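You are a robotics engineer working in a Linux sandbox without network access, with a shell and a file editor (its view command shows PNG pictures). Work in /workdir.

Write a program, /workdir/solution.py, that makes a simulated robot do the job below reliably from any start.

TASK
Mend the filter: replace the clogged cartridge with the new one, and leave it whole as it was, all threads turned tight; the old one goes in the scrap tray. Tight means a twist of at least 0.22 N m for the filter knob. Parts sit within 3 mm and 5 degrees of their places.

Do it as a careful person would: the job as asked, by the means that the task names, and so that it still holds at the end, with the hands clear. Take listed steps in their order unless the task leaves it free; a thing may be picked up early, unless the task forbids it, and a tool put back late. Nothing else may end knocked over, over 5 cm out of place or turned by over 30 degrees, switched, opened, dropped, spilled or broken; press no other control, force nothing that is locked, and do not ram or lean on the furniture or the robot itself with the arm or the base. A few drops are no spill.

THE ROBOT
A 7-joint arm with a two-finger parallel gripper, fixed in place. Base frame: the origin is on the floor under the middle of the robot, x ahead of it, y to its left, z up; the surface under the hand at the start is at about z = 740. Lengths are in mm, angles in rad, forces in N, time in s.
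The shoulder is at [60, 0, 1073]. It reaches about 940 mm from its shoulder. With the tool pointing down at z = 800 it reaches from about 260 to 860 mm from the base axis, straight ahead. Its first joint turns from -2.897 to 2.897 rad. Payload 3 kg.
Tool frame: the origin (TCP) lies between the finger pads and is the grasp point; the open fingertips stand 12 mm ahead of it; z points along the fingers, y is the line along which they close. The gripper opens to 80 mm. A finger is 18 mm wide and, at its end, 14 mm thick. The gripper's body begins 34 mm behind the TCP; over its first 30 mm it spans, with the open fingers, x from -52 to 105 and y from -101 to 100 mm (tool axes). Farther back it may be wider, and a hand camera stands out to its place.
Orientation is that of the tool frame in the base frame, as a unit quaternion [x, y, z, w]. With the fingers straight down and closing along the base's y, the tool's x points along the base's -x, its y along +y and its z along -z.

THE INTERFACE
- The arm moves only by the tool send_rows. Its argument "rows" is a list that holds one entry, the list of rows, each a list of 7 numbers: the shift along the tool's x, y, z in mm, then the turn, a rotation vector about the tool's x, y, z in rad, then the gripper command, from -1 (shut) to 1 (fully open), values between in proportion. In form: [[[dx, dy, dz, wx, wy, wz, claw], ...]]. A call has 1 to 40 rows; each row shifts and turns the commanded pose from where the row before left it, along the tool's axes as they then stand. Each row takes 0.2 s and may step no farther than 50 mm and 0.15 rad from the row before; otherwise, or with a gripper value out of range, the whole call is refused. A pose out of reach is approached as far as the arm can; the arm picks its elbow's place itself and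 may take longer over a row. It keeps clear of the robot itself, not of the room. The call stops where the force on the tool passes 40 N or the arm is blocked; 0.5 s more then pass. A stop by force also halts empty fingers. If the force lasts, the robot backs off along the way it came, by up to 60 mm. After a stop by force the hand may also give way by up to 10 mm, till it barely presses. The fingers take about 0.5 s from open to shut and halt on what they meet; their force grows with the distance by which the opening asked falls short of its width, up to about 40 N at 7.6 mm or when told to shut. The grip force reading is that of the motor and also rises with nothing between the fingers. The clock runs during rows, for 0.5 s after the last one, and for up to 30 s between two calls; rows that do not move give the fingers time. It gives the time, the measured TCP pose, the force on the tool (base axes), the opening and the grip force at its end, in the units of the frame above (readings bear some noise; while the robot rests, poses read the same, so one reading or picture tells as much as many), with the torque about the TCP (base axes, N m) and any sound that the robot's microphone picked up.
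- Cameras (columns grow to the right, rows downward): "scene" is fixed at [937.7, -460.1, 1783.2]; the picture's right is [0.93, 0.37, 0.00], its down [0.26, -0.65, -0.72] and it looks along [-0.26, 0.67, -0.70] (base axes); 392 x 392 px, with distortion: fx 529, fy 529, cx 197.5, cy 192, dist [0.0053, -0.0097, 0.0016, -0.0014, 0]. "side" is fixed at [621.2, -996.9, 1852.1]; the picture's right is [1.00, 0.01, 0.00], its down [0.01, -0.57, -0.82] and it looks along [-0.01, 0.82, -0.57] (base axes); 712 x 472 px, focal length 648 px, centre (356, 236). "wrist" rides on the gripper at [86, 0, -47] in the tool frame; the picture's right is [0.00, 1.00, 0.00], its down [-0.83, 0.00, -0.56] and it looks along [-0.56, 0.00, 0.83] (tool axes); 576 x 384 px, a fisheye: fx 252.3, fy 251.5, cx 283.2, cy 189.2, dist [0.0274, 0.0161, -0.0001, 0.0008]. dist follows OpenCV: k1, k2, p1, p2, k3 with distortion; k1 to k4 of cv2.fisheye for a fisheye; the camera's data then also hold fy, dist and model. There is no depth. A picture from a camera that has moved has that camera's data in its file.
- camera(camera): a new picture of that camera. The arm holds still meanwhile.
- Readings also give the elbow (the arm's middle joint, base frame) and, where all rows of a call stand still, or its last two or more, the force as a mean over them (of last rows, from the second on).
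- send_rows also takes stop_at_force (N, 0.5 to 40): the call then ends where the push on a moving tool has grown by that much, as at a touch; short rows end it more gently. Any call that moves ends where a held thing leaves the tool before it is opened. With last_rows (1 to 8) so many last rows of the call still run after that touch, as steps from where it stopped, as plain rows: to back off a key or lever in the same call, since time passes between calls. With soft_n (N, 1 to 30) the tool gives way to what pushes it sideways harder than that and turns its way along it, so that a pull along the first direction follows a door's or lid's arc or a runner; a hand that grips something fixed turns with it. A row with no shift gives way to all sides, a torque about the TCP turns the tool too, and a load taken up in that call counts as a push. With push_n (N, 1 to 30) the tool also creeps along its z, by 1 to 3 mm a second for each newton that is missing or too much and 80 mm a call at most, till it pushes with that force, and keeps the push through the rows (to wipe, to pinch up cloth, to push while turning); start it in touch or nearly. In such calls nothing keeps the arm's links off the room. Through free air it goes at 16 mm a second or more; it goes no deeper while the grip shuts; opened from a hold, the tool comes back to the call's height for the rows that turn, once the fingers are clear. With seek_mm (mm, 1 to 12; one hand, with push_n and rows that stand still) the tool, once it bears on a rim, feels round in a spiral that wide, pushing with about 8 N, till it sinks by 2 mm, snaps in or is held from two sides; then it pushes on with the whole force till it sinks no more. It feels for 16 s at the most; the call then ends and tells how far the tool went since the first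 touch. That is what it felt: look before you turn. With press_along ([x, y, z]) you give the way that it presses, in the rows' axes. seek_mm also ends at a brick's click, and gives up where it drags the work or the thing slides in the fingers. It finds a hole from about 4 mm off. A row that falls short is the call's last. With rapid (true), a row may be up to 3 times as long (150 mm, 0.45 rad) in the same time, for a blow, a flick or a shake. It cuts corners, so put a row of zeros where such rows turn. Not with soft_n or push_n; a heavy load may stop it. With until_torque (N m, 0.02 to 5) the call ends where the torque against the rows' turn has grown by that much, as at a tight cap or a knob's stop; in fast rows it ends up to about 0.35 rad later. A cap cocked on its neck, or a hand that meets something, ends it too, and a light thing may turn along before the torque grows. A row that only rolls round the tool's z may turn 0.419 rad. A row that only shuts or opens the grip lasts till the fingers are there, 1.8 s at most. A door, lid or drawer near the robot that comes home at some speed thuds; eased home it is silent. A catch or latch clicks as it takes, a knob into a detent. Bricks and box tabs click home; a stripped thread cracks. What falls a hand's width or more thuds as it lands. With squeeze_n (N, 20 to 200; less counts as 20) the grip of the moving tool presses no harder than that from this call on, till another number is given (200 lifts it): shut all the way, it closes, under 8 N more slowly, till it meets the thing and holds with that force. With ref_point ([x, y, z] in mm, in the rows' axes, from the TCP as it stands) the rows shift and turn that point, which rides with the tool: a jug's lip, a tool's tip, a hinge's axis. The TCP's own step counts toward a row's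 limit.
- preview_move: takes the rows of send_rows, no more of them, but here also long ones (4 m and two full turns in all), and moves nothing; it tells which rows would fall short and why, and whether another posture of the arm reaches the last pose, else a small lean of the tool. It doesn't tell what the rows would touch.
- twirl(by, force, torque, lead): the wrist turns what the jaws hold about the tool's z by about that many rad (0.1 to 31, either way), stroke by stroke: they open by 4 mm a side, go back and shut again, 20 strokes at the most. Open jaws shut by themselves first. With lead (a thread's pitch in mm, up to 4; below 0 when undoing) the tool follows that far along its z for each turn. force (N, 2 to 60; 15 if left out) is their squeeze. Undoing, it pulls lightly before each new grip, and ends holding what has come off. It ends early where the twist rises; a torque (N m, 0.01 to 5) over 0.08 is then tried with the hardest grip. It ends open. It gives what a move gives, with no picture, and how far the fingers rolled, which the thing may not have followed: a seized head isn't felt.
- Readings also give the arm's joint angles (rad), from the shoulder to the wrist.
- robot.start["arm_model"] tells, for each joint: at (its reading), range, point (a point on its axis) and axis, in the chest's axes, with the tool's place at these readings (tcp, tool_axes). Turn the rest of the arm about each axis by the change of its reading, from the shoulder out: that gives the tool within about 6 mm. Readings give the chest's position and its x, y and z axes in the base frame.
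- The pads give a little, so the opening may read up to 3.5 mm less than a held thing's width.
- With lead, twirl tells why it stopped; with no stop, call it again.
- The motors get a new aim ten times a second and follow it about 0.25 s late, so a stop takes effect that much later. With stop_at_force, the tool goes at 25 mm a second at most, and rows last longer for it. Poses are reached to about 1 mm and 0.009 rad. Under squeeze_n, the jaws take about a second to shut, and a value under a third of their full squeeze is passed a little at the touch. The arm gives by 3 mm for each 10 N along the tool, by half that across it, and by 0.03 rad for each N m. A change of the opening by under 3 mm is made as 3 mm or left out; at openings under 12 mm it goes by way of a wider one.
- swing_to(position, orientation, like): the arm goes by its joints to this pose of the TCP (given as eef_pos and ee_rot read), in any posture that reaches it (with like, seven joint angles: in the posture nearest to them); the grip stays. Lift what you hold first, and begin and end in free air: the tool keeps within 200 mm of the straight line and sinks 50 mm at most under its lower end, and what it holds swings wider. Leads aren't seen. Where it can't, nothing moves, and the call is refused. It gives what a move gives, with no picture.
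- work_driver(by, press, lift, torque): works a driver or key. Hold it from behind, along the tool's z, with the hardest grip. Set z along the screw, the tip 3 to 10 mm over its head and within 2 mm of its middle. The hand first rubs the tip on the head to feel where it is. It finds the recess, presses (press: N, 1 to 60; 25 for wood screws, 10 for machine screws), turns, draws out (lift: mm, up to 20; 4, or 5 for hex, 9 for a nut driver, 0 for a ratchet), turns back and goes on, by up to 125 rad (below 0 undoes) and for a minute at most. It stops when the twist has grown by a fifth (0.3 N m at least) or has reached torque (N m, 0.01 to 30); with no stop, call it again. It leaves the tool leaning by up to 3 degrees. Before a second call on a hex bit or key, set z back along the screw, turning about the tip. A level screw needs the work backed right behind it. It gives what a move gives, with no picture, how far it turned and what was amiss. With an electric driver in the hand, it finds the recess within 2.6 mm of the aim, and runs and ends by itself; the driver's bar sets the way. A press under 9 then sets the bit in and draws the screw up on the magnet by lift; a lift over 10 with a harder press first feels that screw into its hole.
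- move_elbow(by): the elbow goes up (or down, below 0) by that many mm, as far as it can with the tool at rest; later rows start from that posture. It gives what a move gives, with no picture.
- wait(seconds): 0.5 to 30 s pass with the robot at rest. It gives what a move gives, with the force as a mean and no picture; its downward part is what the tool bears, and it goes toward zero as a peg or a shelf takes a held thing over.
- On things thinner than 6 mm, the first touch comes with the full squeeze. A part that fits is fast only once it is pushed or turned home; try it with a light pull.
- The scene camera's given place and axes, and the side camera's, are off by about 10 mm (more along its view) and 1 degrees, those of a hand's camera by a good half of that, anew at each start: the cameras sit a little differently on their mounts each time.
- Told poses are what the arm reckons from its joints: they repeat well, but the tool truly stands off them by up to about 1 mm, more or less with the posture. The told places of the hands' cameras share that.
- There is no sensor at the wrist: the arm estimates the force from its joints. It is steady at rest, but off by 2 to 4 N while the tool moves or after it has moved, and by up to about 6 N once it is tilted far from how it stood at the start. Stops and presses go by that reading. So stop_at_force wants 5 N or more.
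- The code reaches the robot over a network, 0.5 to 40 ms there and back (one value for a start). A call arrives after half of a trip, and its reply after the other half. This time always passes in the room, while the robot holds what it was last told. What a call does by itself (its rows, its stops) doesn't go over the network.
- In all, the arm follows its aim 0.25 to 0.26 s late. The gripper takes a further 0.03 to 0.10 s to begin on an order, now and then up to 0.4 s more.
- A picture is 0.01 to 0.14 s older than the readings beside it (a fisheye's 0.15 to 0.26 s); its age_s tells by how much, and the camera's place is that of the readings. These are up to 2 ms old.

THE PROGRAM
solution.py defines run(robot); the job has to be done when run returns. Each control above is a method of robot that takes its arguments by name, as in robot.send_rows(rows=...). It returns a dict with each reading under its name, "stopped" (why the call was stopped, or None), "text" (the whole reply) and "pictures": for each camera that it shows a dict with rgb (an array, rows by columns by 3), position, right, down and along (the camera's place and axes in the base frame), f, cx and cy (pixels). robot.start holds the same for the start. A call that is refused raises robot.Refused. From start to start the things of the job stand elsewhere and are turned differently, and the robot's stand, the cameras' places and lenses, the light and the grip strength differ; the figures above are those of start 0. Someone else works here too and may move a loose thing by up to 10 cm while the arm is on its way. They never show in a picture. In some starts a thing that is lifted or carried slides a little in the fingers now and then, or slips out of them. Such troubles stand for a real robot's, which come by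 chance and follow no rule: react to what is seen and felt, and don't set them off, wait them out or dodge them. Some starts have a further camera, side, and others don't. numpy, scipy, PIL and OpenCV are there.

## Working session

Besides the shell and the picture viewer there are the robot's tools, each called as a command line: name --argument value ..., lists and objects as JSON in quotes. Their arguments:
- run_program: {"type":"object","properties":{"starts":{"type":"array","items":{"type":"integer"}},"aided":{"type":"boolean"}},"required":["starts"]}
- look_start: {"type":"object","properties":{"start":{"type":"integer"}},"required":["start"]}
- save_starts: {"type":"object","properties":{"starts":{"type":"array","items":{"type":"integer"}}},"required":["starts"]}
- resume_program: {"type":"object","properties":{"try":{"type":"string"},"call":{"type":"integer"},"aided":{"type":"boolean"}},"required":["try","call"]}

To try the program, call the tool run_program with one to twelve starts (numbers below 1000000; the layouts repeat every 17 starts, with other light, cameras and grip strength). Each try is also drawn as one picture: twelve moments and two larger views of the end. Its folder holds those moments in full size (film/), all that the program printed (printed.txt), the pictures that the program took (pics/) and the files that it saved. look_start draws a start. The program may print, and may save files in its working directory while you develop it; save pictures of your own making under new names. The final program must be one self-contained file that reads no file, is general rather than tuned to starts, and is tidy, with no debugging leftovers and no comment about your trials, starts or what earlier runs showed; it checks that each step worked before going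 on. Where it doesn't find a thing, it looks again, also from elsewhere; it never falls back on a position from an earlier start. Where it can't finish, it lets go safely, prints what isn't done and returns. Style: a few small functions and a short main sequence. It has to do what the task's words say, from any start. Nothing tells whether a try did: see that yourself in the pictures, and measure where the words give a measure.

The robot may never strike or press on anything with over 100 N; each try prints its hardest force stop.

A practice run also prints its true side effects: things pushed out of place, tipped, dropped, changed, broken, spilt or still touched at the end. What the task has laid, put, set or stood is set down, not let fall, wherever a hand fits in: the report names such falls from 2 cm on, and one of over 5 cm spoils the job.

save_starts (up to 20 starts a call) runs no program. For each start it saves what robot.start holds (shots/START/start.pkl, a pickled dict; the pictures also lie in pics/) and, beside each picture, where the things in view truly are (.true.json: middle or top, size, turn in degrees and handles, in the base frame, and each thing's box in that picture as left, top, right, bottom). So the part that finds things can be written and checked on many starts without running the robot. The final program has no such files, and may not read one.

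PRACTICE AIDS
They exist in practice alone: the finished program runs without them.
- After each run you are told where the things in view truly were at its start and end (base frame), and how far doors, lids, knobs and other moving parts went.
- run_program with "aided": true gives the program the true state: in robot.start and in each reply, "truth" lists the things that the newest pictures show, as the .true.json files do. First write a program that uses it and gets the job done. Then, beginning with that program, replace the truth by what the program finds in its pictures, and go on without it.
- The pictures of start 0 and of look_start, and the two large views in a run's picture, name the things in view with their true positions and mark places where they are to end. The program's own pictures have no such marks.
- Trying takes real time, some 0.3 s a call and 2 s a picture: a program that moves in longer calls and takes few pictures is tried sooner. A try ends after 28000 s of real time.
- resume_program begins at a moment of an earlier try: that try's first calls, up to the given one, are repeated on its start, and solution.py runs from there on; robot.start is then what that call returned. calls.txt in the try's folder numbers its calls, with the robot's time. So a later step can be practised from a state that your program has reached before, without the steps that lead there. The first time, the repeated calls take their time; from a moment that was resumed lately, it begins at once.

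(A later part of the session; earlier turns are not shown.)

View /workdir/runs/049_start81009/film.png

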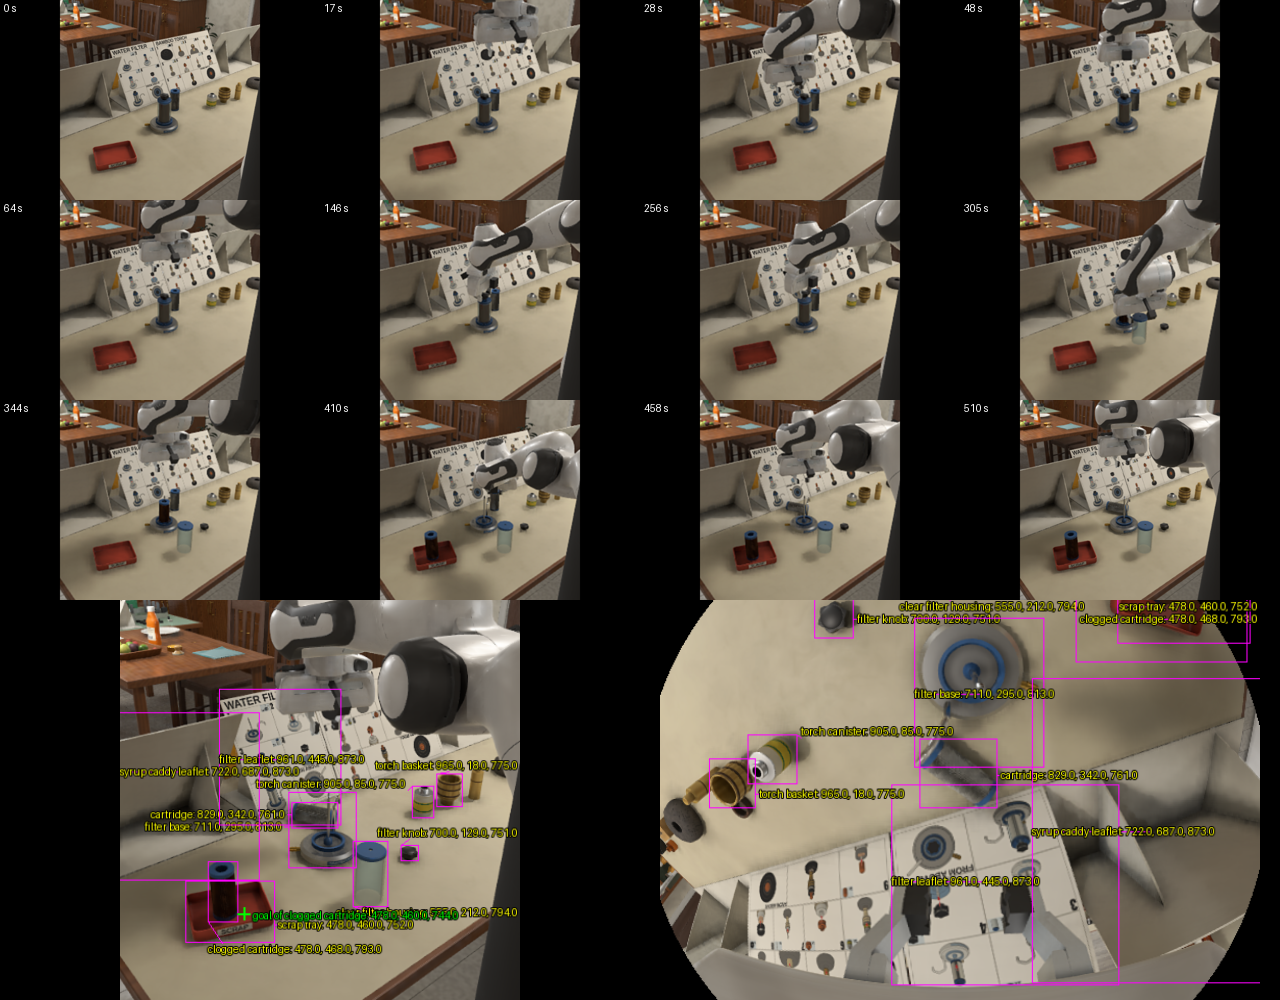

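```bash
cd /workdir/dev && cat p3_arm.py
```

```text
# ---------------------------------------------------------------- moving

class Arm:
    """Moves the hand, keeps its latest readings, and notices when a held part is lost."""

    def __init__(self, robot):
        self.robot = robot
        self.claw = 1.0
        self.hold = None
        self.mount = np.zeros(6)
        self.read(robot.start)

    def read(self, reply):
        self.pos = np.array(reply["eef_pos"], float)
        self.axes = Rotation.from_quat(reply["ee_rot"]).as_matrix()
        self.gap, self.stopped = reply["finger_gap"], reply["stopped"] or ""
        self.force, self.twist = np.array(reply["wrist_force"]), reply["wrist_torque"][2]
        self.lean = lean_toward(-self.axes[:, 2])
        left = Rotation.from_rotvec(-self.lean).apply(self.axes[:, 1])
        yaw = np.arctan2(-left[0], left[1])
        wound = azimuth(self.pos) - reply["joint angles"][6]
        yaw += 2 * np.pi * np.round((wound - yaw) / (2 * np.pi))
        if self.hold:
            self.hold.part.spin += yaw - self.yaw
        self.yaw, self.tilt = yaw, self.lean @ lean_of(yaw, 1)
        if self.hold and (self.gap < self.hold.part.width - 9 or "left the tool" in self.stopped):
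            part = self.hold.part
            part.top, part.up = at(self.held_top(), TABLE + part.height), self.held_up()
            part.doubt()
            self.hold = None
            raise Trouble(f"the {part.name} slipped out of the fingers")

    def pose(self):
        return Pose(self.pos, self.yaw, self.tilt)

    def held_top(self):
        return self.pos + self.axes @ self.hold.offset

    def held_up(self):
        fallen = self.tilt - self.hold.tilt
        return UP if abs(fallen) < 0.3 else np.cos(fallen) * UP - np.sin(fallen) * heading(self.yaw)

    def send(self, rows, **options):
        for first in range(0, len(rows), 40):
            batch = [[*map(float, row), self.claw] for row in rows[first:first + 40]]
            self.read(self.robot.send_rows(rows=[batch], **options))
            if self.stopped:
                break

    def rows_through(self, poses, step):
        """Rows that lead straight from each pose to the next."""
        pos, yaw, lean, axes, rows = self.pos, self.yaw, self.lean, self.axes, []
        for pose in poses:
            shift, spin, swing = pose.pos - pos, pose.yaw - yaw, pose.lean - lean
            turn = np.hypot(spin, np.linalg.norm(swing))
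            count = int(np.ceil(max(np.linalg.norm(shift) / step, turn / 0.1, 1)))
            for share in np.arange(1, count + 1) / count:
                after = tool_axes(yaw + share * spin, lean + share * swing)
                rows.append([*(shift @ axes / count),
                             *Rotation.from_matrix(axes.T @ after).as_rotvec()])
                axes = after
            pos, yaw, lean = pose.pos, pose.yaw, pose.lean
        return rows

    def turn_to(self, pose):
        return np.hypot(pose.yaw - self.yaw, np.linalg.norm(pose.lean - self.lean))

    def move(self, pose, via=(), within=3.0):
        """Go to a pose through free air."""
        for _ in range(3):
            self.send(self.rows_through([*via, pose], 12 if self.hold else 30) + [STILL] * 3)
            error, via = np.linalg.norm(pose.pos - self.pos) + 60 * self.turn_to(pose), ()
            if error < within or self.stopped:
                break
        if error > 8:
            raise Trouble(f"the arm fell short of a pose ({self.stopped or 'out of reach'})")

    def rise(self, z=TRAVEL):
        if self.pos[2] < z - 3:
            self.move(self.pose().at(z), within=6)

    def travel(self, pose):
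        """Go to a pose by way of the height that clears everything, and feel the way down."""
        if apart(self.pos, pose.pos) > 6 or self.turn_to(pose) > 0.1:
            self.rise()
            if pose.pos[2] < TRAVEL:
                self.move(pose.at(TRAVEL), within=6)
        if pose.pos[2] < self.pos[2] - 10 and self.lower(pose, pose.pos[2], step=5):
            raise Trouble("the hand met something on its way down")
        self.move(pose)

    def lower(self, pose, lowest, expected=None, step=3):
        """Go down under pose to the height lowest or to a touch, and tell whether it touched.
        A light touch that comes higher than expected only counts once it repeats."""
        before = np.inf
        for _ in range(5):
            self.send(self.rows_through([pose.at(lowest)], step), stop_at_force=TOUCH)
            if not self.stopped:
                return False
            if (before - self.pos[2] < 1 or np.linalg.norm(self.force) > 2 * TOUCH
                    or expected and self.pos[2] < expected + 2):
                break
            before = self.pos[2]
        return True

    def feel_in(self):
        """Feel round for the rod under a held part that bears on it."""
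        self.send([STILL] * 4, push_n=8, seek_mm=5, press_along=(-UP @ self.axes).tolist())

    def open(self, gap):
        self.hold, self.claw = None, min(gap / 40 - 1, 1.0)
        self.send([STILL] * 2)

    def shut(self, squeeze):
        self.claw = -1.0
        self.send([STILL] * 2, squeeze_n=squeeze)

    def twirl(self, **options):
        reply = self.robot.twirl(force=30, **options)
        self.read(reply)
        return reply["fingers rolled"]

    def look(self, camera="wrist"):
        picture = self.robot.camera(camera=camera)["pictures"][camera]
        return View(picture, self.mount if camera == "wrist" else np.zeros(6))


BODY = np.concatenate([
    [(x, y, z) for x in (-32, -11, 11, 32) for y in np.linspace(-101, 101, 11) for z in (-34, -64)],
    [(x, y, z) for x, z in ((-53, -45), (-53, -70), (50, -45), (70, -45), (97, -50), (110, -69))
     for y in (-24, 0, 24)],
    arc(60, -95), arc(75, -130), arc(85, -168, count=16), arc(100, -207, count=16)])
WRIST = np.r_[arc(100, -30), arc(50, -65)]
UPPER_ARM, FOREARM = 327, 393


def wrist_of(pose):
    """The middle of the arm's wrist with the hand in this pose, and by how much the hand is then
    bent down from the forearm."""
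    tool = pose.axes[:, 2]
    flange = pose.pos - 207 * tool
    ahead = heading(azimuth(flange))
    slope = np.arctan2(-tool[2], tool @ ahead)
    wrist = flange - 88 * (np.sin(slope) * ahead + np.cos(slope) * UP)
    far, low = apart(wrist, SHOULDER), SHOULDER[2] - wrist[2]
    span = np.hypot(far, low)
    corner = np.arccos(min((FOREARM ** 2 - UPPER_ARM ** 2 + span ** 2) / (2 * FOREARM * span), 1))
    return wrist, slope - np.arctan2(low, far) - corner - 0.21


def hand_points(pose, gap):
    """Points on the fingers, the gripper's body, its camera and the wrist."""
    fingers = [(x, side * (gap / 2 + out), z) for x in (-9, 9) for side in (-1, 1)
               for out, z in ((0, 12), (14, 12), (22, -8), (34, -26))]
    return np.r_[pose.pos + np.r_[fingers, BODY] @ pose.axes.T, wrist_of(pose)[0] + WRIST]


def above_table(pose):
    """Whether the hand in this pose keeps off the table."""
    return pose.pos[2] > TABLE + 15 and (pose.pos[2] + BODY @ pose.axes[2]).min() > TABLE + 3


def grips(part, tilts):
    """The ways to grasp a part, as (cost, pose, hold). A fallen part is to be turned toward
    upright as far as the table lets the hand go, or else just to be laid in the open. If the hand
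    comes askew to a lying part, the closing fingers swing it into line."""
    yaws = azimuth(part.top) + TURNS
    ways = [(yaw, 0) for yaw in yaws]
    if abs(part.up[2]) < 0.9:
        along = np.arctan2(part.up[1], part.up[0]) + np.pi * np.arange(-3, 4)
        ways = [(yaw + skew, skew) for yaw, skew in product(along, SKEWS)
                if yaws[0] <= yaw + skew <= yaws[-1]
                and (part.width + 18 * abs(np.sin(skew))) / np.cos(skew) < 72]
    depths = [part.depth] + ([] if part.upright else [part.height / 2, part.height - 12])
    for depth, (yaw, skew), tilt in product(depths, ways, tilts):
        pose, up = Pose(part.top - depth * part.up, yaw, tilt), turned(part.up, skew)
        top, fallen = pose.pos + depth * up, np.arctan2(-up @ heading(yaw), up[2])
        short = max(TABLE + 15.5 - pose.pos[2], 0) / np.cos(tilt)
        pose.pos = pose.pos - short * pose.axes[:, 2]
        hold = Hold(part, (top - pose.pos) @ pose.axes, tilt - fallen)
        if short > 7 or not above_table(pose) or hold.points()[:, 2].min() < -32:
            continue
        for most in np.radians([90, 80, 0]):
            hold.turn = fallen - np.clip(fallen, -most, most)
            if part.upright or above_table(hold.resting(at(part.top, TABLE), yaw)):
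                break
        cost = strain(tilt) + strain(hold.tilt + hold.turn) + 4 * abs(hold.turn) + 8 * abs(skew)
        yield cost, pose, hold


def strain(tilt):
    """The cost of tilting the hand; its camera's side is the more bulky."""
    return (abs(tilt) + tilt ** 2 / 2) * (1.2 if tilt > 0 else 0.8)


def reach_margin(pose):
    """How far the pose is inside what the arm can reach without bending its wrist far back."""
    tool = pose.axes[:, 2]
    flange = pose.pos - 207 * tool - SHOULDER
    across = np.linalg.norm(np.cross(flange, tool))
    return min(710 - np.hypot(across - 88, flange @ tool), np.hypot(*flange[:2]) - 240,
               80 * (wrist_of(pose)[1] + 0.42))


class Bench:
    """What is known of the work place."""

    def __init__(self, arm):
        self.arm = arm
        self.knob = Part("knob", KNOB, LYING_KNOB, 37, 22, 6, KNOB_TOP)
        self.housing = Part("housing", LID, LYING_HOUSING, 58, 108, 8, LID_TOP)
        self.old = Part("clogged cartridge", OLD_CAP, LYING_OLD, 44, 98, 6, SEAT + 98)
        self.new = Part("new cartridge", NEW_CAP, LYING_NEW, 44, 98, 6, SEAT + 98)
        self.stack = [self.old, self.housing, self.knob]
        self.axis = self.spout = self.table = self.tray = None
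        self.wound = 0.0           # rad by which the knob has been screwed back on
        self.bad_spots = []        # where a part could not be set down
        self.random, self.variety = np.random.default_rng(0), 0.0

    def loose_parts(self):
        return [part for part in (self.knob, self.housing, self.old, self.new)
                if part.top is not None and part not in self.stack]

    def obstacles(self, handled):
        """Upright cylinders (x, y, top, radius) around all known things but the handled part."""
        posts = [(*at(self.axis, RING_TOP), 62), (*at(self.axis, ROD_TOP), 12)]
        posts += [(*at(self.axis + r * self.spout, TABLE + z + 7), 9) for r, z in SPOUT]
        posts += [(*point, 3) for point in self.tray]
        for part in self.stack + self.loose_parts():
            top = at(self.axis, part.home) if part in self.stack else part.top
            ends = np.linspace(top, top - part.height * part.up, 3)
            ends[:, 2] += 0 if part.upright else part.width / 2
            posts += [(*end, part.width / 2) for end in ends if part is not handled]
        return np.array(posts)

    def in_sight(self, part, view, places):
        """At which of these places the view could show the part on the table, past other things.
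        The knob is looked for only against the bare table, since many things resemble it."""
        least_room = -5 if part is self.knob else -40
        seen = (self.table.before(places) > 5) & (self.table.room_at(places) > least_room)
        if part is self.knob:
            rays = places - view.pos
            places = view.pos + rays * (TABLE - view.pos[2]) / rays[..., 2:]
        for x, y, z, radius in self.obstacles(part):
            if radius > 15:
                foot = np.array([x, y, 0])
                seen &= ~behind(places - foot, view.pos - foot, radius + 3, TABLE, z)
        return seen

    def choose(self, part, options):
        """Of the options (cost, pose, ...) the one that leaves the hand most at ease.
        Only where nothing else fits may it overhang clutter, or a board that leans away."""
        posts, best, least = self.obstacles(part), None, np.inf
        for cost, pose, *rest in options:
            points, others = hand_points(pose, part.opening), posts[apart(posts, pose.pos) > 15]
            gaps = np.maximum(apart(points[:, None], others) - others[:, 3],
                              points[:, 2:] - others[:, 2])
            before, above = self.table.before(points), points[:, 2] - TABLE
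            room = min(gaps.min(), (before + 0.5 * above).min(),
                       reach_margin(pose) + 10, reach_margin(pose.at(TRAVEL)) + 10)
            cluttered = (self.table.room_at(points) < 8) & (above < CLUTTER)
            cost += (max(18 - room, 0) / 8 + np.clip(10 - before.min(), 0, 30) / 10
                     + cluttered.sum() / 8 + abs(pose.yaw - azimuth(pose.pos)) / 8
                     + self.random.random() * self.variety)
            if room > 2 and cost < least:
                best, least = (pose, *rest), cost
        if best is None:
            raise Trouble(f"there is no room for the hand with the {part.name}")
        return best

    def low_way(self, goal):
        """Poses that take the held part over goal, no higher than it takes to clear everything,
        so that it would not fall far."""
        arm, start = self.arm, self.arm.pose()
        posts = self.obstacles(arm.hold.part)
        count = int(max(apart(start.pos, goal.pos) / 14, arm.turn_to(goal) / 0.09)) + 2
        ends = [np.r_[at(pose.pos, 0), pose.yaw, pose.tilt] for pose in (start, goal)]
        way, heights = [Pose(x[:3], *x[3:]) for x in np.linspace(*ends, count)], []
        for pose in way:
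            points = np.r_[pose.pos + arm.hold.points() @ pose.axes.T, hand_points(pose, arm.gap)]
            over = apart(points[:, None], posts) < posts[:, 3] + CLEAR
            ground = np.max([np.where(over, posts[:, 2], TABLE).max(1),
                             TABLE + CLUTTER * (self.table.room_at(points) < CLEAR),
                             TABLE + 2 * (CLEAR - self.table.before(points))], 0)
            heights.append(min((ground + CLEAR - points[:, 2]).max(), TRAVEL))
        heights[-1] = max(heights[-1], goal.pos[2] + CLEAR)
        return [pose.at(z) for pose, z in zip(way, ndimage.maximum_filter1d(heights, 3))]

    def viewpoint(self, point, z):
        """An upright pose at height z from which the wrist camera sees point."""
        pos = at(SHOULDER, z) + heading(azimuth(point)) * np.clip(apart(point, SHOULDER), 330, 775)
        if self.table:
            pos -= self.table.behind * max(130 - self.table.before(pos), 0)
        return Pose(pos, azimuth(point))

    def free_spot(self, part):
        """A near place on the bare table, with room for the hand all round, to stand a part on."""
        cells, posts = self.table.cells, self.obstacles(part)
        room = np.min([self.table.room, self.table.before(cells) - 60,
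                       apart(cells, self.tray.mean(0)) - 70,
                       (apart(cells[:, :, None], posts) - posts[:, 3]).min(-1),
                       *(apart(cells, place) + 50 for place in self.bad_spots)], 0)
        room[np.abs(apart(cells, SHOULDER) - 540) > 200] = 0
        worth = np.minimum(room, 110) - (apart(cells, self.axis) + apart(cells, self.arm.pos)) / 20
        return cells.reshape(-1, 3)[worth.argmax()]
```

```bash
cd /workdir/dev && cat p4_job.py
```

```text
# ---------------------------------------------------------------- finding

def fixed_views(arm):
    return [arm.look(camera) for camera in arm.robot.start["pictures"] if camera != "wrist"]


def filter_guesses(arm):
    """Places where the filter may be: first from the fixed cameras, then all round the robot."""
    found = [guess for view in fixed_views(arm)
             for guess in spot(view, WHOLE_FILTER, area(at(SHOULDER, LID_TOP), 950))]
    yield from (place for _, place in sorted(found, key=lambda guess: -guess[0])[:3])
    for angle in azimuth(arm.pos) + np.array([0, -0.5, -1, -1.5, 0.5, 1]):
        yield at(SHOULDER + 680 * heading(angle), LID_TOP)


def overview(bench, place):
    """A picture of the table around place, from high up."""
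    bench.arm.travel(bench.viewpoint(place - 170 * heading(azimuth(place)), TABLE + 390))
    return bench.arm.look()


def calibrate_on_lid(bench, lid):
    """Look at the lid from several poses to learn where the wrist camera truly is."""
    arm, yaw = bench.arm, azimuth(lid)
    views, lids = [], []
    for back, left, height, turn in ((0, 0, 128, 0), (0, 0, 48, 0), (60, 0, 58, 0), (20, 60, 68, 0),
                                     (20, -60, 68, 0), (0, 0, 68, -1.4), (0, 0, 68, 1.6),
                                     (0, 0, 68, 3.1)):
        pos = at(lid, LID_TOP + height) - back * heading(yaw) + left * heading(yaw + np.pi / 2)
        (arm.move if views else arm.travel)(Pose(pos, yaw + turn))
        views.append(arm.look())
        found = spot(views[-1], KNOBBED_LID, area(lid, 130), least=0.4)
        if not found or views[1:] and apart(found[0][1], lid) > 30:
            raise Trouble("the filter's lid is not where it was seen")
        lids.append(found[0][1])
        lid = lids[0]
    mount, axis, share = calibrate(views, lids)
    if share < 0.8:
        raise Trouble("the views of the lid do not agree")
    arm.mount, bench.axis, bench.spout = mount, axis, spout_heading(views, axis)


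def survey(bench):
    """Find the filter, calibrate the wrist camera, and map the table with tray and cartridge."""
    bench.arm.open(80)
    for guess in filter_guesses(bench.arm):
        view = overview(bench, guess)
        found = spot(view, WHOLE_FILTER, area(guess, 290), least=0.35)
        if found:
            break
    else:
        raise Trouble("the filter is not to be seen")
    bench.table = TableMap(view, found[0][1])
    calibrate_on_lid(bench, found[0][1])
    view, axis, new = overview(bench, bench.axis), bench.axis, bench.new
    places = area(at(axis, TABLE + new.height), 380)
    bench.tray = search(bench, "scrap tray", axis, lambda v: spot_tray(v, axis, 520), view)
    new.top = search(bench, new.name, axis, lambda v: measure(v, new.shape, places), view)
    bench.table = TableMap(view, axis, [(axis, 80, KNOB_TOP), (new.top, 34, new.top[2]),
                                        (bench.tray.mean(0), 100, TRAY_RIM)])


def spot_standing(bench, part, view, places):
    """The top of a part that the view shows upright at one of these places, or None."""
    places = likely(view, part.shape, places)
    top = measure(view, part.shape, places[bench.in_sight(part, view, places)])
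    return top if top is not None and bench.in_sight(part, view, top[None])[0] else None


def glance(bench, view):
    """Note where the view shows the tray and the standing parts, as they may have been moved."""
    for part in bench.loose_parts():
        top = spot_standing(bench, part, view, area(part.top, 110)) if part.upright else None
        part.top = part.top if top is None else top
    rim = None if bench.tray is None else spot_tray(view, bench.tray.mean(0), 220)
    bench.tray = bench.tray if rim is None else rim


def search(bench, name, centre, find, view=None):
    """What find gives for the view at hand, or else for views from over and around centre."""
    found = view and find(view)
    for far, angle in [(0, 0), *product((170, 340), (np.pi, 1.7, -1.7, 2.4, -2.4))]:
        if found is None:
            place = centre + far * heading(azimuth(centre) + angle)
            bench.arm.travel(bench.viewpoint(place, TRAVEL + (40 if far else 0)))
            view = bench.arm.look()
            found = find(view)
            if not bench.arm.hold:
                glance(bench, view)
    if found is None:
        raise Trouble(f"the {name} is not to be seen")
    return found


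def find_filter(bench, view):
    """Note where the open filter's axis now is."""
    shape, z = [(BARE_RING, RING_TOP), (FILLED_RING, RING_TOP), (LID, LID_TOP)][len(bench.stack)]
    places = area(at(bench.axis, z), 130)
    bench.axis = search(bench, "filter", bench.axis, lambda v: measure(v, shape, places), view)


def spot_on_rod(bench, part, view):
    """The top and the axis of a part that the view shows on the rod, or None."""
    shape, z = (KNOBBED_LID, LID_TOP) if part is bench.knob else (part.shape, part.home)
    places = area(at(bench.axis, z), 130)
    axis = measure(view, shape, places)
    if axis is not None:
        bench.axis = axis
        bench.stack += [] if part in bench.stack else [part]
        return at(axis, part.home), UP
    if part is bench.knob and part in bench.stack and measure(view, LID, places) is not None:
        bench.stack.remove(part)
        bench.wound = 0.0
        raise Trouble("the knob is not on the lid")
    return None


def spot_on_lid(bench, view):
    """The top and the axis of the knob if the view shows it on the lid beside the rod, or None."""
    ways, lid = arc(1, 0, 0, 355, 72), at(bench.axis, LID_TOP)
    tops = np.concatenate([at(lid, KNOB_TOP) + radius * ways for radius in range(20, 31, 2)])
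    scores = (mark_scores(view, KNOB_ON_LID, tops).reshape(-1, len(ways))
              * view.read(view.colour["soot"], lid + 22 * ways)
              * view.read(view.colour["blue"], lid - 24 * ways))
    steep = apart(view.pos, lid) < view.pos[2] - LID_TOP
    return (tops[scores.argmax()], UP) if steep and scores.max() > 0.6 else None


def spot_on_table(bench, part, view):
    """The top and the axis of a part that the view shows on the table, or None."""
    if part.upright or part is not bench.knob:
        top = spot_standing(bench, part, view, area(at(view.pos, TABLE + part.height), 330))
        if top is not None or part.upright:
            return None if top is None else (top, UP)
    cells = grid(at(view.pos, TABLE + part.width / 2), 330, 2.0)
    seen = bench.in_sight(part, view, cells)
    if part is bench.knob:
        return spot_dropped_knob(view, cells, seen)
    score, top, up = spot_lying(view, part.lying, cells[seen])
    if score < 0.25:
        return None
    foot = top - part.height * up
    if part is not bench.housing and (top + foot - 2 * part.top + 500 * part.up) @ up < 0:
        return foot, -up       # a cartridge's ends look alike, but it topples with its top outward
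    return top, up


def find_part(bench, part, view=None):
    """Note where the part now is, how it lies, and whether it is on the rod."""
    centre = bench.axis if part in bench.stack else part.middle

    def find(view):
        found = spot_on_rod(bench, part, view) if apart(centre, bench.axis) < 40 else None
        if not found and part is bench.knob and bench.stack[-1:] == [bench.housing]:
            found = spot_on_lid(bench, view)
        return found if found or part in bench.stack else spot_on_table(bench, part, view)

    part.top, part.up = search(bench, part.name, centre, find, view)


def check_hold(arm, view):
    """See how the held part sits in the fingers, since it may have slid."""
    hold = arm.hold
    if hold.part.shape is KNOB or hold.turn:
        return
    best, most = None, 0.45
    for slide, swing in [(s, w) for s in (0, 4, 8, -4, -8) for w in (0, -0.15, 0.15)]:
        lean = lean_of(arm.yaw, arm.tilt - hold.tilt + swing)
        pose, share = fit(view, hold.part.shape, np.r_[arm.held_top() - slide * UP, lean[:2]],
                          (2, 2, 2, 0.05, 0.05))
        if share > most + 0.05:
            best, most = pose, share
        if most > 0.75:
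            break
    if best is not None:
        hold.offset = (best[:3] - arm.pos) @ arm.axes * [1, 0, 1]
        hold.tilt = arm.tilt - best[3:] @ lean_of(arm.yaw, 1)[:2]


# ---------------------------------------------------------------- handling

def reach_down(arm, pose, part, slack=4):
    """Lower the open fingers round a part from just above it."""
    arm.move(pose.at(pose.pos[2] + 35), within=1.0)
    if arm.lower(pose, pose.pos[2]) and arm.pos[2] > pose.pos[2] + slack:
        raise Trouble(f"the fingers met something beside the {part.name}")


def approach(bench, part, tilts):
    """Bring the open fingers round an upright part, looking once more from just above it."""
    arm = bench.arm
    arm.open(part.opening)
    for _ in range(4):
        aim = part.top
        pose, _ = bench.choose(part, grips(part, tilts))
        arm.travel(pose.at(aim[2] + 50))
        find_part(bench, part, arm.look())
        if np.linalg.norm(part.top - aim) < 8 and arm.pos[2] < aim[2] + 55:
            pose.pos = part.top - part.depth * UP
            return reach_down(arm, pose, part)
    raise Trouble(f"the {part.name} does not stay in view")


def grasp(bench, part, hold=None):
    arm = bench.arm
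    arm.shut(SQUEEZE)
    if not part.width - 6 < arm.gap < part.width + 3:
        raise Trouble(f"the fingers missed the {part.name}")
    arm.hold = hold or Hold(part, (part.top - arm.pos) @ arm.axes * [1, 0, 1], arm.tilt)
    if part in bench.stack:
        bench.stack.remove(part)


def pick(bench, part):
    approach(bench, part, TILTS)
    grasp(bench, part)


def lift(arm):
    """Raise the held part a little, and give it up if the filter's weight comes along."""
    start, part = arm.pose(), arm.hold.part
    arm.move(start.at(start.pos[2] + 9))
    if arm.force[2] < -11:
        arm.move(start)
        release(arm)
        raise Trouble(f"the {part.name} is fast on the filter")


def carry(bench, floor):
    """Take the held part over the point floor and see how it is held; gives the picture. It stays
    turned as it first was if it can, and one that is to lie there points its top at the robot."""
    arm, hold = bench.arm, bench.arm.hold
    if apart(arm.pos, bench.axis) < 20 and arm.held_top()[2] < hold.part.home + 10:
        lift(arm)
    unturned, yaws = arm.yaw - hold.part.spin, azimuth(floor) + TURNS
    yaws = np.r_[yaws, np.clip(unturned, yaws[0], yaws[-1])]
    costs = np.abs(yaws - unturned) / 5 - 2 * np.sin(hold.turn) * np.cos(yaws - azimuth(floor))
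    goal, = bench.choose(hold.part, zip(costs, (hold.resting(floor, yaw) for yaw in yaws)))
    *via, end = bench.low_way(goal)
    arm.move(end, via)
    view = arm.look()
    check_hold(arm, view)
    return view


def release(arm):
    part = arm.hold.part
    part.top, part.up = arm.held_top(), arm.held_up()
    arm.open(part.width + PLAY)
    arm.move(arm.pose().at(arm.pos[2] + 45), within=6)


def stand(bench, floor):
    """Set the held part down on the point floor, over which it hangs, and let go."""
    arm, part = bench.arm, bench.arm.hold.part
    pose = arm.hold.resting(floor, arm.yaw)
    arm.move(pose.at(max(arm.pos[2], pose.pos[2] + 10)))
    if not arm.lower(pose, pose.pos[2] - 15, pose.pos[2]) or arm.pos[2] > pose.pos[2] + 22:
        raise Trouble(f"the {part.name} did not come to rest where it should")
    release(arm)


def park(bench):
    floor = bench.free_spot(bench.arm.hold.part)
    bench.bad_spots.append(floor)
    carry(bench, floor)
    stand(bench, floor)
    bench.bad_spots.clear()


def look_down_on(bench, part):
    """Look at a part from straight above till it is seen at rest."""
    for _ in range(4):
        aim = part.middle
        bench.arm.travel(bench.viewpoint(aim + 40 * heading(azimuth(aim)), TABLE + 190))
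        find_part(bench, part, bench.arm.look())
        if apart(part.middle, aim) < 8 and bench.arm.pos[2] < TABLE + 200:
            return
    raise Trouble(f"the {part.name} does not stay in view")


def right_knob(bench, knob):
    """Feel whether the knob is upright. If it stands higher, it leans on its hub, and falls back
    when the fingertips draw a small circle on it."""
    arm, knob.up = bench.arm, UP
    pose, _ = bench.choose(knob, grips(knob, TILTS))
    pose.pos = knob.top - 12 * pose.axes[:, 2] + 6 * abs(np.sin(pose.tilt)) * UP
    arm.shut(SQUEEZE)
    arm.travel(pose.at(pose.pos[2] + 40))
    touched = arm.lower(pose, pose.pos[2] - 10, step=2)
    if not touched or abs(arm.pos[2] - pose.pos[2]) > 3:
        knob.doubt()
    if touched and not knob.upright:
        circle = [Pose(arm.pos + shift, pose.yaw, pose.tilt) for shift in arc(7, 0)]
        arm.send(arm.rows_through(circle, 4))
    arm.rise()


def stand_up(bench, part):
    """Find a part, and put it back on its foot if it has fallen over."""
    arm = bench.arm
    find_part(bench, part)
    for _ in range(8):
        if not part.upright:
            look_down_on(bench, part)
        if part.upright:
            return
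        if part.up.any():
            pose, hold = bench.choose(part, grips(part, TILTS))
            arm.open(part.opening)
            arm.travel(pose.at(pose.pos[2] + 60))
            reach_down(arm, pose, part, slack=part.width / 3)
            grasp(bench, part, hold)
            park(bench)
            part.doubt()
        else:
            right_knob(bench, part)
    raise Trouble(f"the {part.name} does not stay upright")


def make_room(bench, part):
    """Move away any tall part that stands close to a part on the table."""
    for other in set(bench.loose_parts()) & {bench.housing, bench.new} - {part}:
        if apart(other.top, part.middle) < 150:
            stand_up(bench, other)
            pick(bench, other)
            park(bench)


def put_on_rod(bench):
    """Lower the held part over the rod as far as it goes by its weight, and let go."""
    arm, part = bench.arm, bench.arm.hold.part
    seat = part.home - part.height
    for _ in range(4):
        aim = bench.axis
        view, yaw = carry(bench, at(aim, seat)), arm.yaw
        if arm.hold.offset[2] > 1:
            raise Trouble(f"the {part.name} has slid to the fingertips")
        find_filter(bench, view)
        if apart(bench.axis, aim) < 5:
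            break
    else:
        raise Trouble("the filter does not stay in view")
    pose = arm.hold.resting(at(bench.axis, seat), yaw)
    above = pose.at(pose.pos[2] + ROD_TOP + CLEAR - seat)
    if arm.pos[2] > above.pos[2] + 25 or apart(arm.pos, above.pos) > 25:
        arm.travel(above)
    arm.move(above, within=0.8)
    for _ in range(3):
        arm.lower(pose, pose.pos[2] - 6, pose.pos[2])
        if arm.held_top()[2] > part.home + 3:
            check_hold(arm, arm.look())
        if arm.held_top()[2] < part.home + 3:
            break
        arm.feel_in()
        if part is bench.knob and arm.held_top()[2] < part.home + 10:
            break              # it is on, but has slid in the fingers
        pose.pos = at(arm.pos, pose.pos[2])
    else:
        raise Trouble(f"the {part.name} does not go down on the rod")
    release(arm)


def put_in_tray(bench):
    """Stand the held part in the middle of the scrap tray."""
    for _ in range(4):
        aim = bench.tray.mean(0)
        view = carry(bench, aim)
        bench.tray = search(bench, "scrap tray", aim, lambda v: spot_tray(v, aim, 300), view)
        if apart(bench.arm.held_top(), bench.tray.mean(0)) < 15:
            return stand(bench, at(bench.tray.mean(0), TRAY_FLOOR))
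    raise Trouble("the scrap tray does not stay in view")


def unscrew(bench):
    """Undo the knob and keep hold of it."""
    arm, knob = bench.arm, bench.knob
    approach(bench, knob, [0.0])
    for _ in range(4):
        arm.twirl(by=-25, lead=-PITCH)
        if "come off" in arm.stopped:
            break
    else:
        raise Trouble("the knob does not come off")
    knob.top, knob.home, bench.wound = arm.pos + knob.depth * UP, KNOB_TOP + THREAD, 0.0
    grasp(bench, knob)


def screw_down(bench):
    """Run the knob down its thread till it meets the lid."""
    arm = bench.arm
    approach(bench, bench.knob, [0.0])
    for _ in range(4):
        bench.wound += arm.twirl(by=14, lead=PITCH, torque=0.15)
        if arm.stopped:
            break
    if not arm.stopped or bench.wound / (2 * np.pi) * PITCH < 0.7 * THREAD:
        unscrew(bench)
        raise Trouble("the knob did not take the thread")
    bench.knob.home = KNOB_TOP
    bench.knob.top[2] = KNOB_TOP


def tighten(bench):
    """Turn the knob tight, bearing down on it so that the loose filter does not turn along."""
    arm = bench.arm
    approach(bench, bench.knob, [0.0])
    start, twists = arm.pose(), []
    for _ in range(16):
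        if arm.yaw < start.yaw - 1.0:
            arm.move(start, within=1)
        arm.shut(200)
        arm.send([(0, 0, 2, 0, 0, 0)] * 5 + [(0, 0, 0, 0, 0, 0.025)] * 4 + [STILL] * 2)
        held = arm.twist
        arm.send([(0, 0, -5, 0, 0, 0)] * 2)
        arm.open(bench.knob.opening)
        twists.append(held - arm.twist)
        if len(twists) > 2 and np.mean(twists[-2:]) > TIGHT:
            return
    raise Trouble("the knob does not get tight")


# ---------------------------------------------------------------- the job

def take_off(bench, part):
    """See to it that a part of the filter stands on the table."""
    stand_up(bench, part)
    if part.top[2] - part.height > TABLE + 10:
        if part is bench.knob and part in bench.stack:
            unscrew(bench)
        else:
            pick(bench, part)
        park(bench)


def in_tray(bench, part):
    find_part(bench, part)
    return apart(part.middle, bench.tray.mean(0)) < 35


def scrap(bench, part):
    """Stand a part in the scrap tray, unless it is there already, and see that it is there."""
    if in_tray(bench, part):
        return
    stand_up(bench, part)
    pick(bench, part)
    put_in_tray(bench)
    if not in_tray(bench, part):
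        raise Trouble(f"the {part.name} is not in the tray")


def put_on(bench, part):
    """Fetch a part, put it on the rod, and see that it is there."""
    stand_up(bench, part)
    if part not in bench.stack:
        pick(bench, part)
        put_on_rod(bench)
        find_part(bench, part)
    if part not in bench.stack:
        raise Trouble(f"the {part.name} is not on the rod")


def screw_on(bench, knob):
    if not bench.wound:
        put_on(bench, knob)
    screw_down(bench)
    tighten(bench)


def free_hand(bench):
    """Put down whatever is held and take the open hand up out of the way."""
    arm = bench.arm
    if arm.hold:
        park(bench)
    if arm.claw == -1:
        arm.open(arm.gap + PLAY)
    arm.rise()


def persist(bench, name, step, *parts):
    """Do a step, afresh after each trouble; tells whether it got done."""
    for attempt in range(ATTEMPTS):
        try:
            bench.variety = 0.7 * (attempt > 1)
            if attempt:
                free_hand(bench)
                for part in set(parts) & set(bench.loose_parts()):
                    part.doubt()
                    if attempt > 1:
                        make_room(bench, part)
            step(bench, *parts)
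            return True
        except (Trouble, bench.arm.robot.Refused) as trouble:
            print(f"Trying to {name}: {trouble}")
    return False


def run(robot):
    bench = Bench(Arm(robot))
    steps = [("find the parts", survey),
             ("take the knob off", take_off, bench.knob),
             ("take the housing off", take_off, bench.housing),
             ("scrap the clogged cartridge", scrap, bench.old),
             ("fit the new cartridge", put_on, bench.new),
             ("put the housing on", put_on, bench.housing),
             ("screw the knob on", screw_on, bench.knob),
             ("see that the clogged cartridge is still in the tray", scrap, bench.old)]
    while steps and persist(bench, *steps[0]):
        steps.pop(0)
    persist(bench, "free the hand", free_hand)
    if steps:
        print("Not done:", ", ".join(step[0] for step in steps))
    else:
        print("The filter has its new cartridge and is closed tight; the old one is in the tray.")
```

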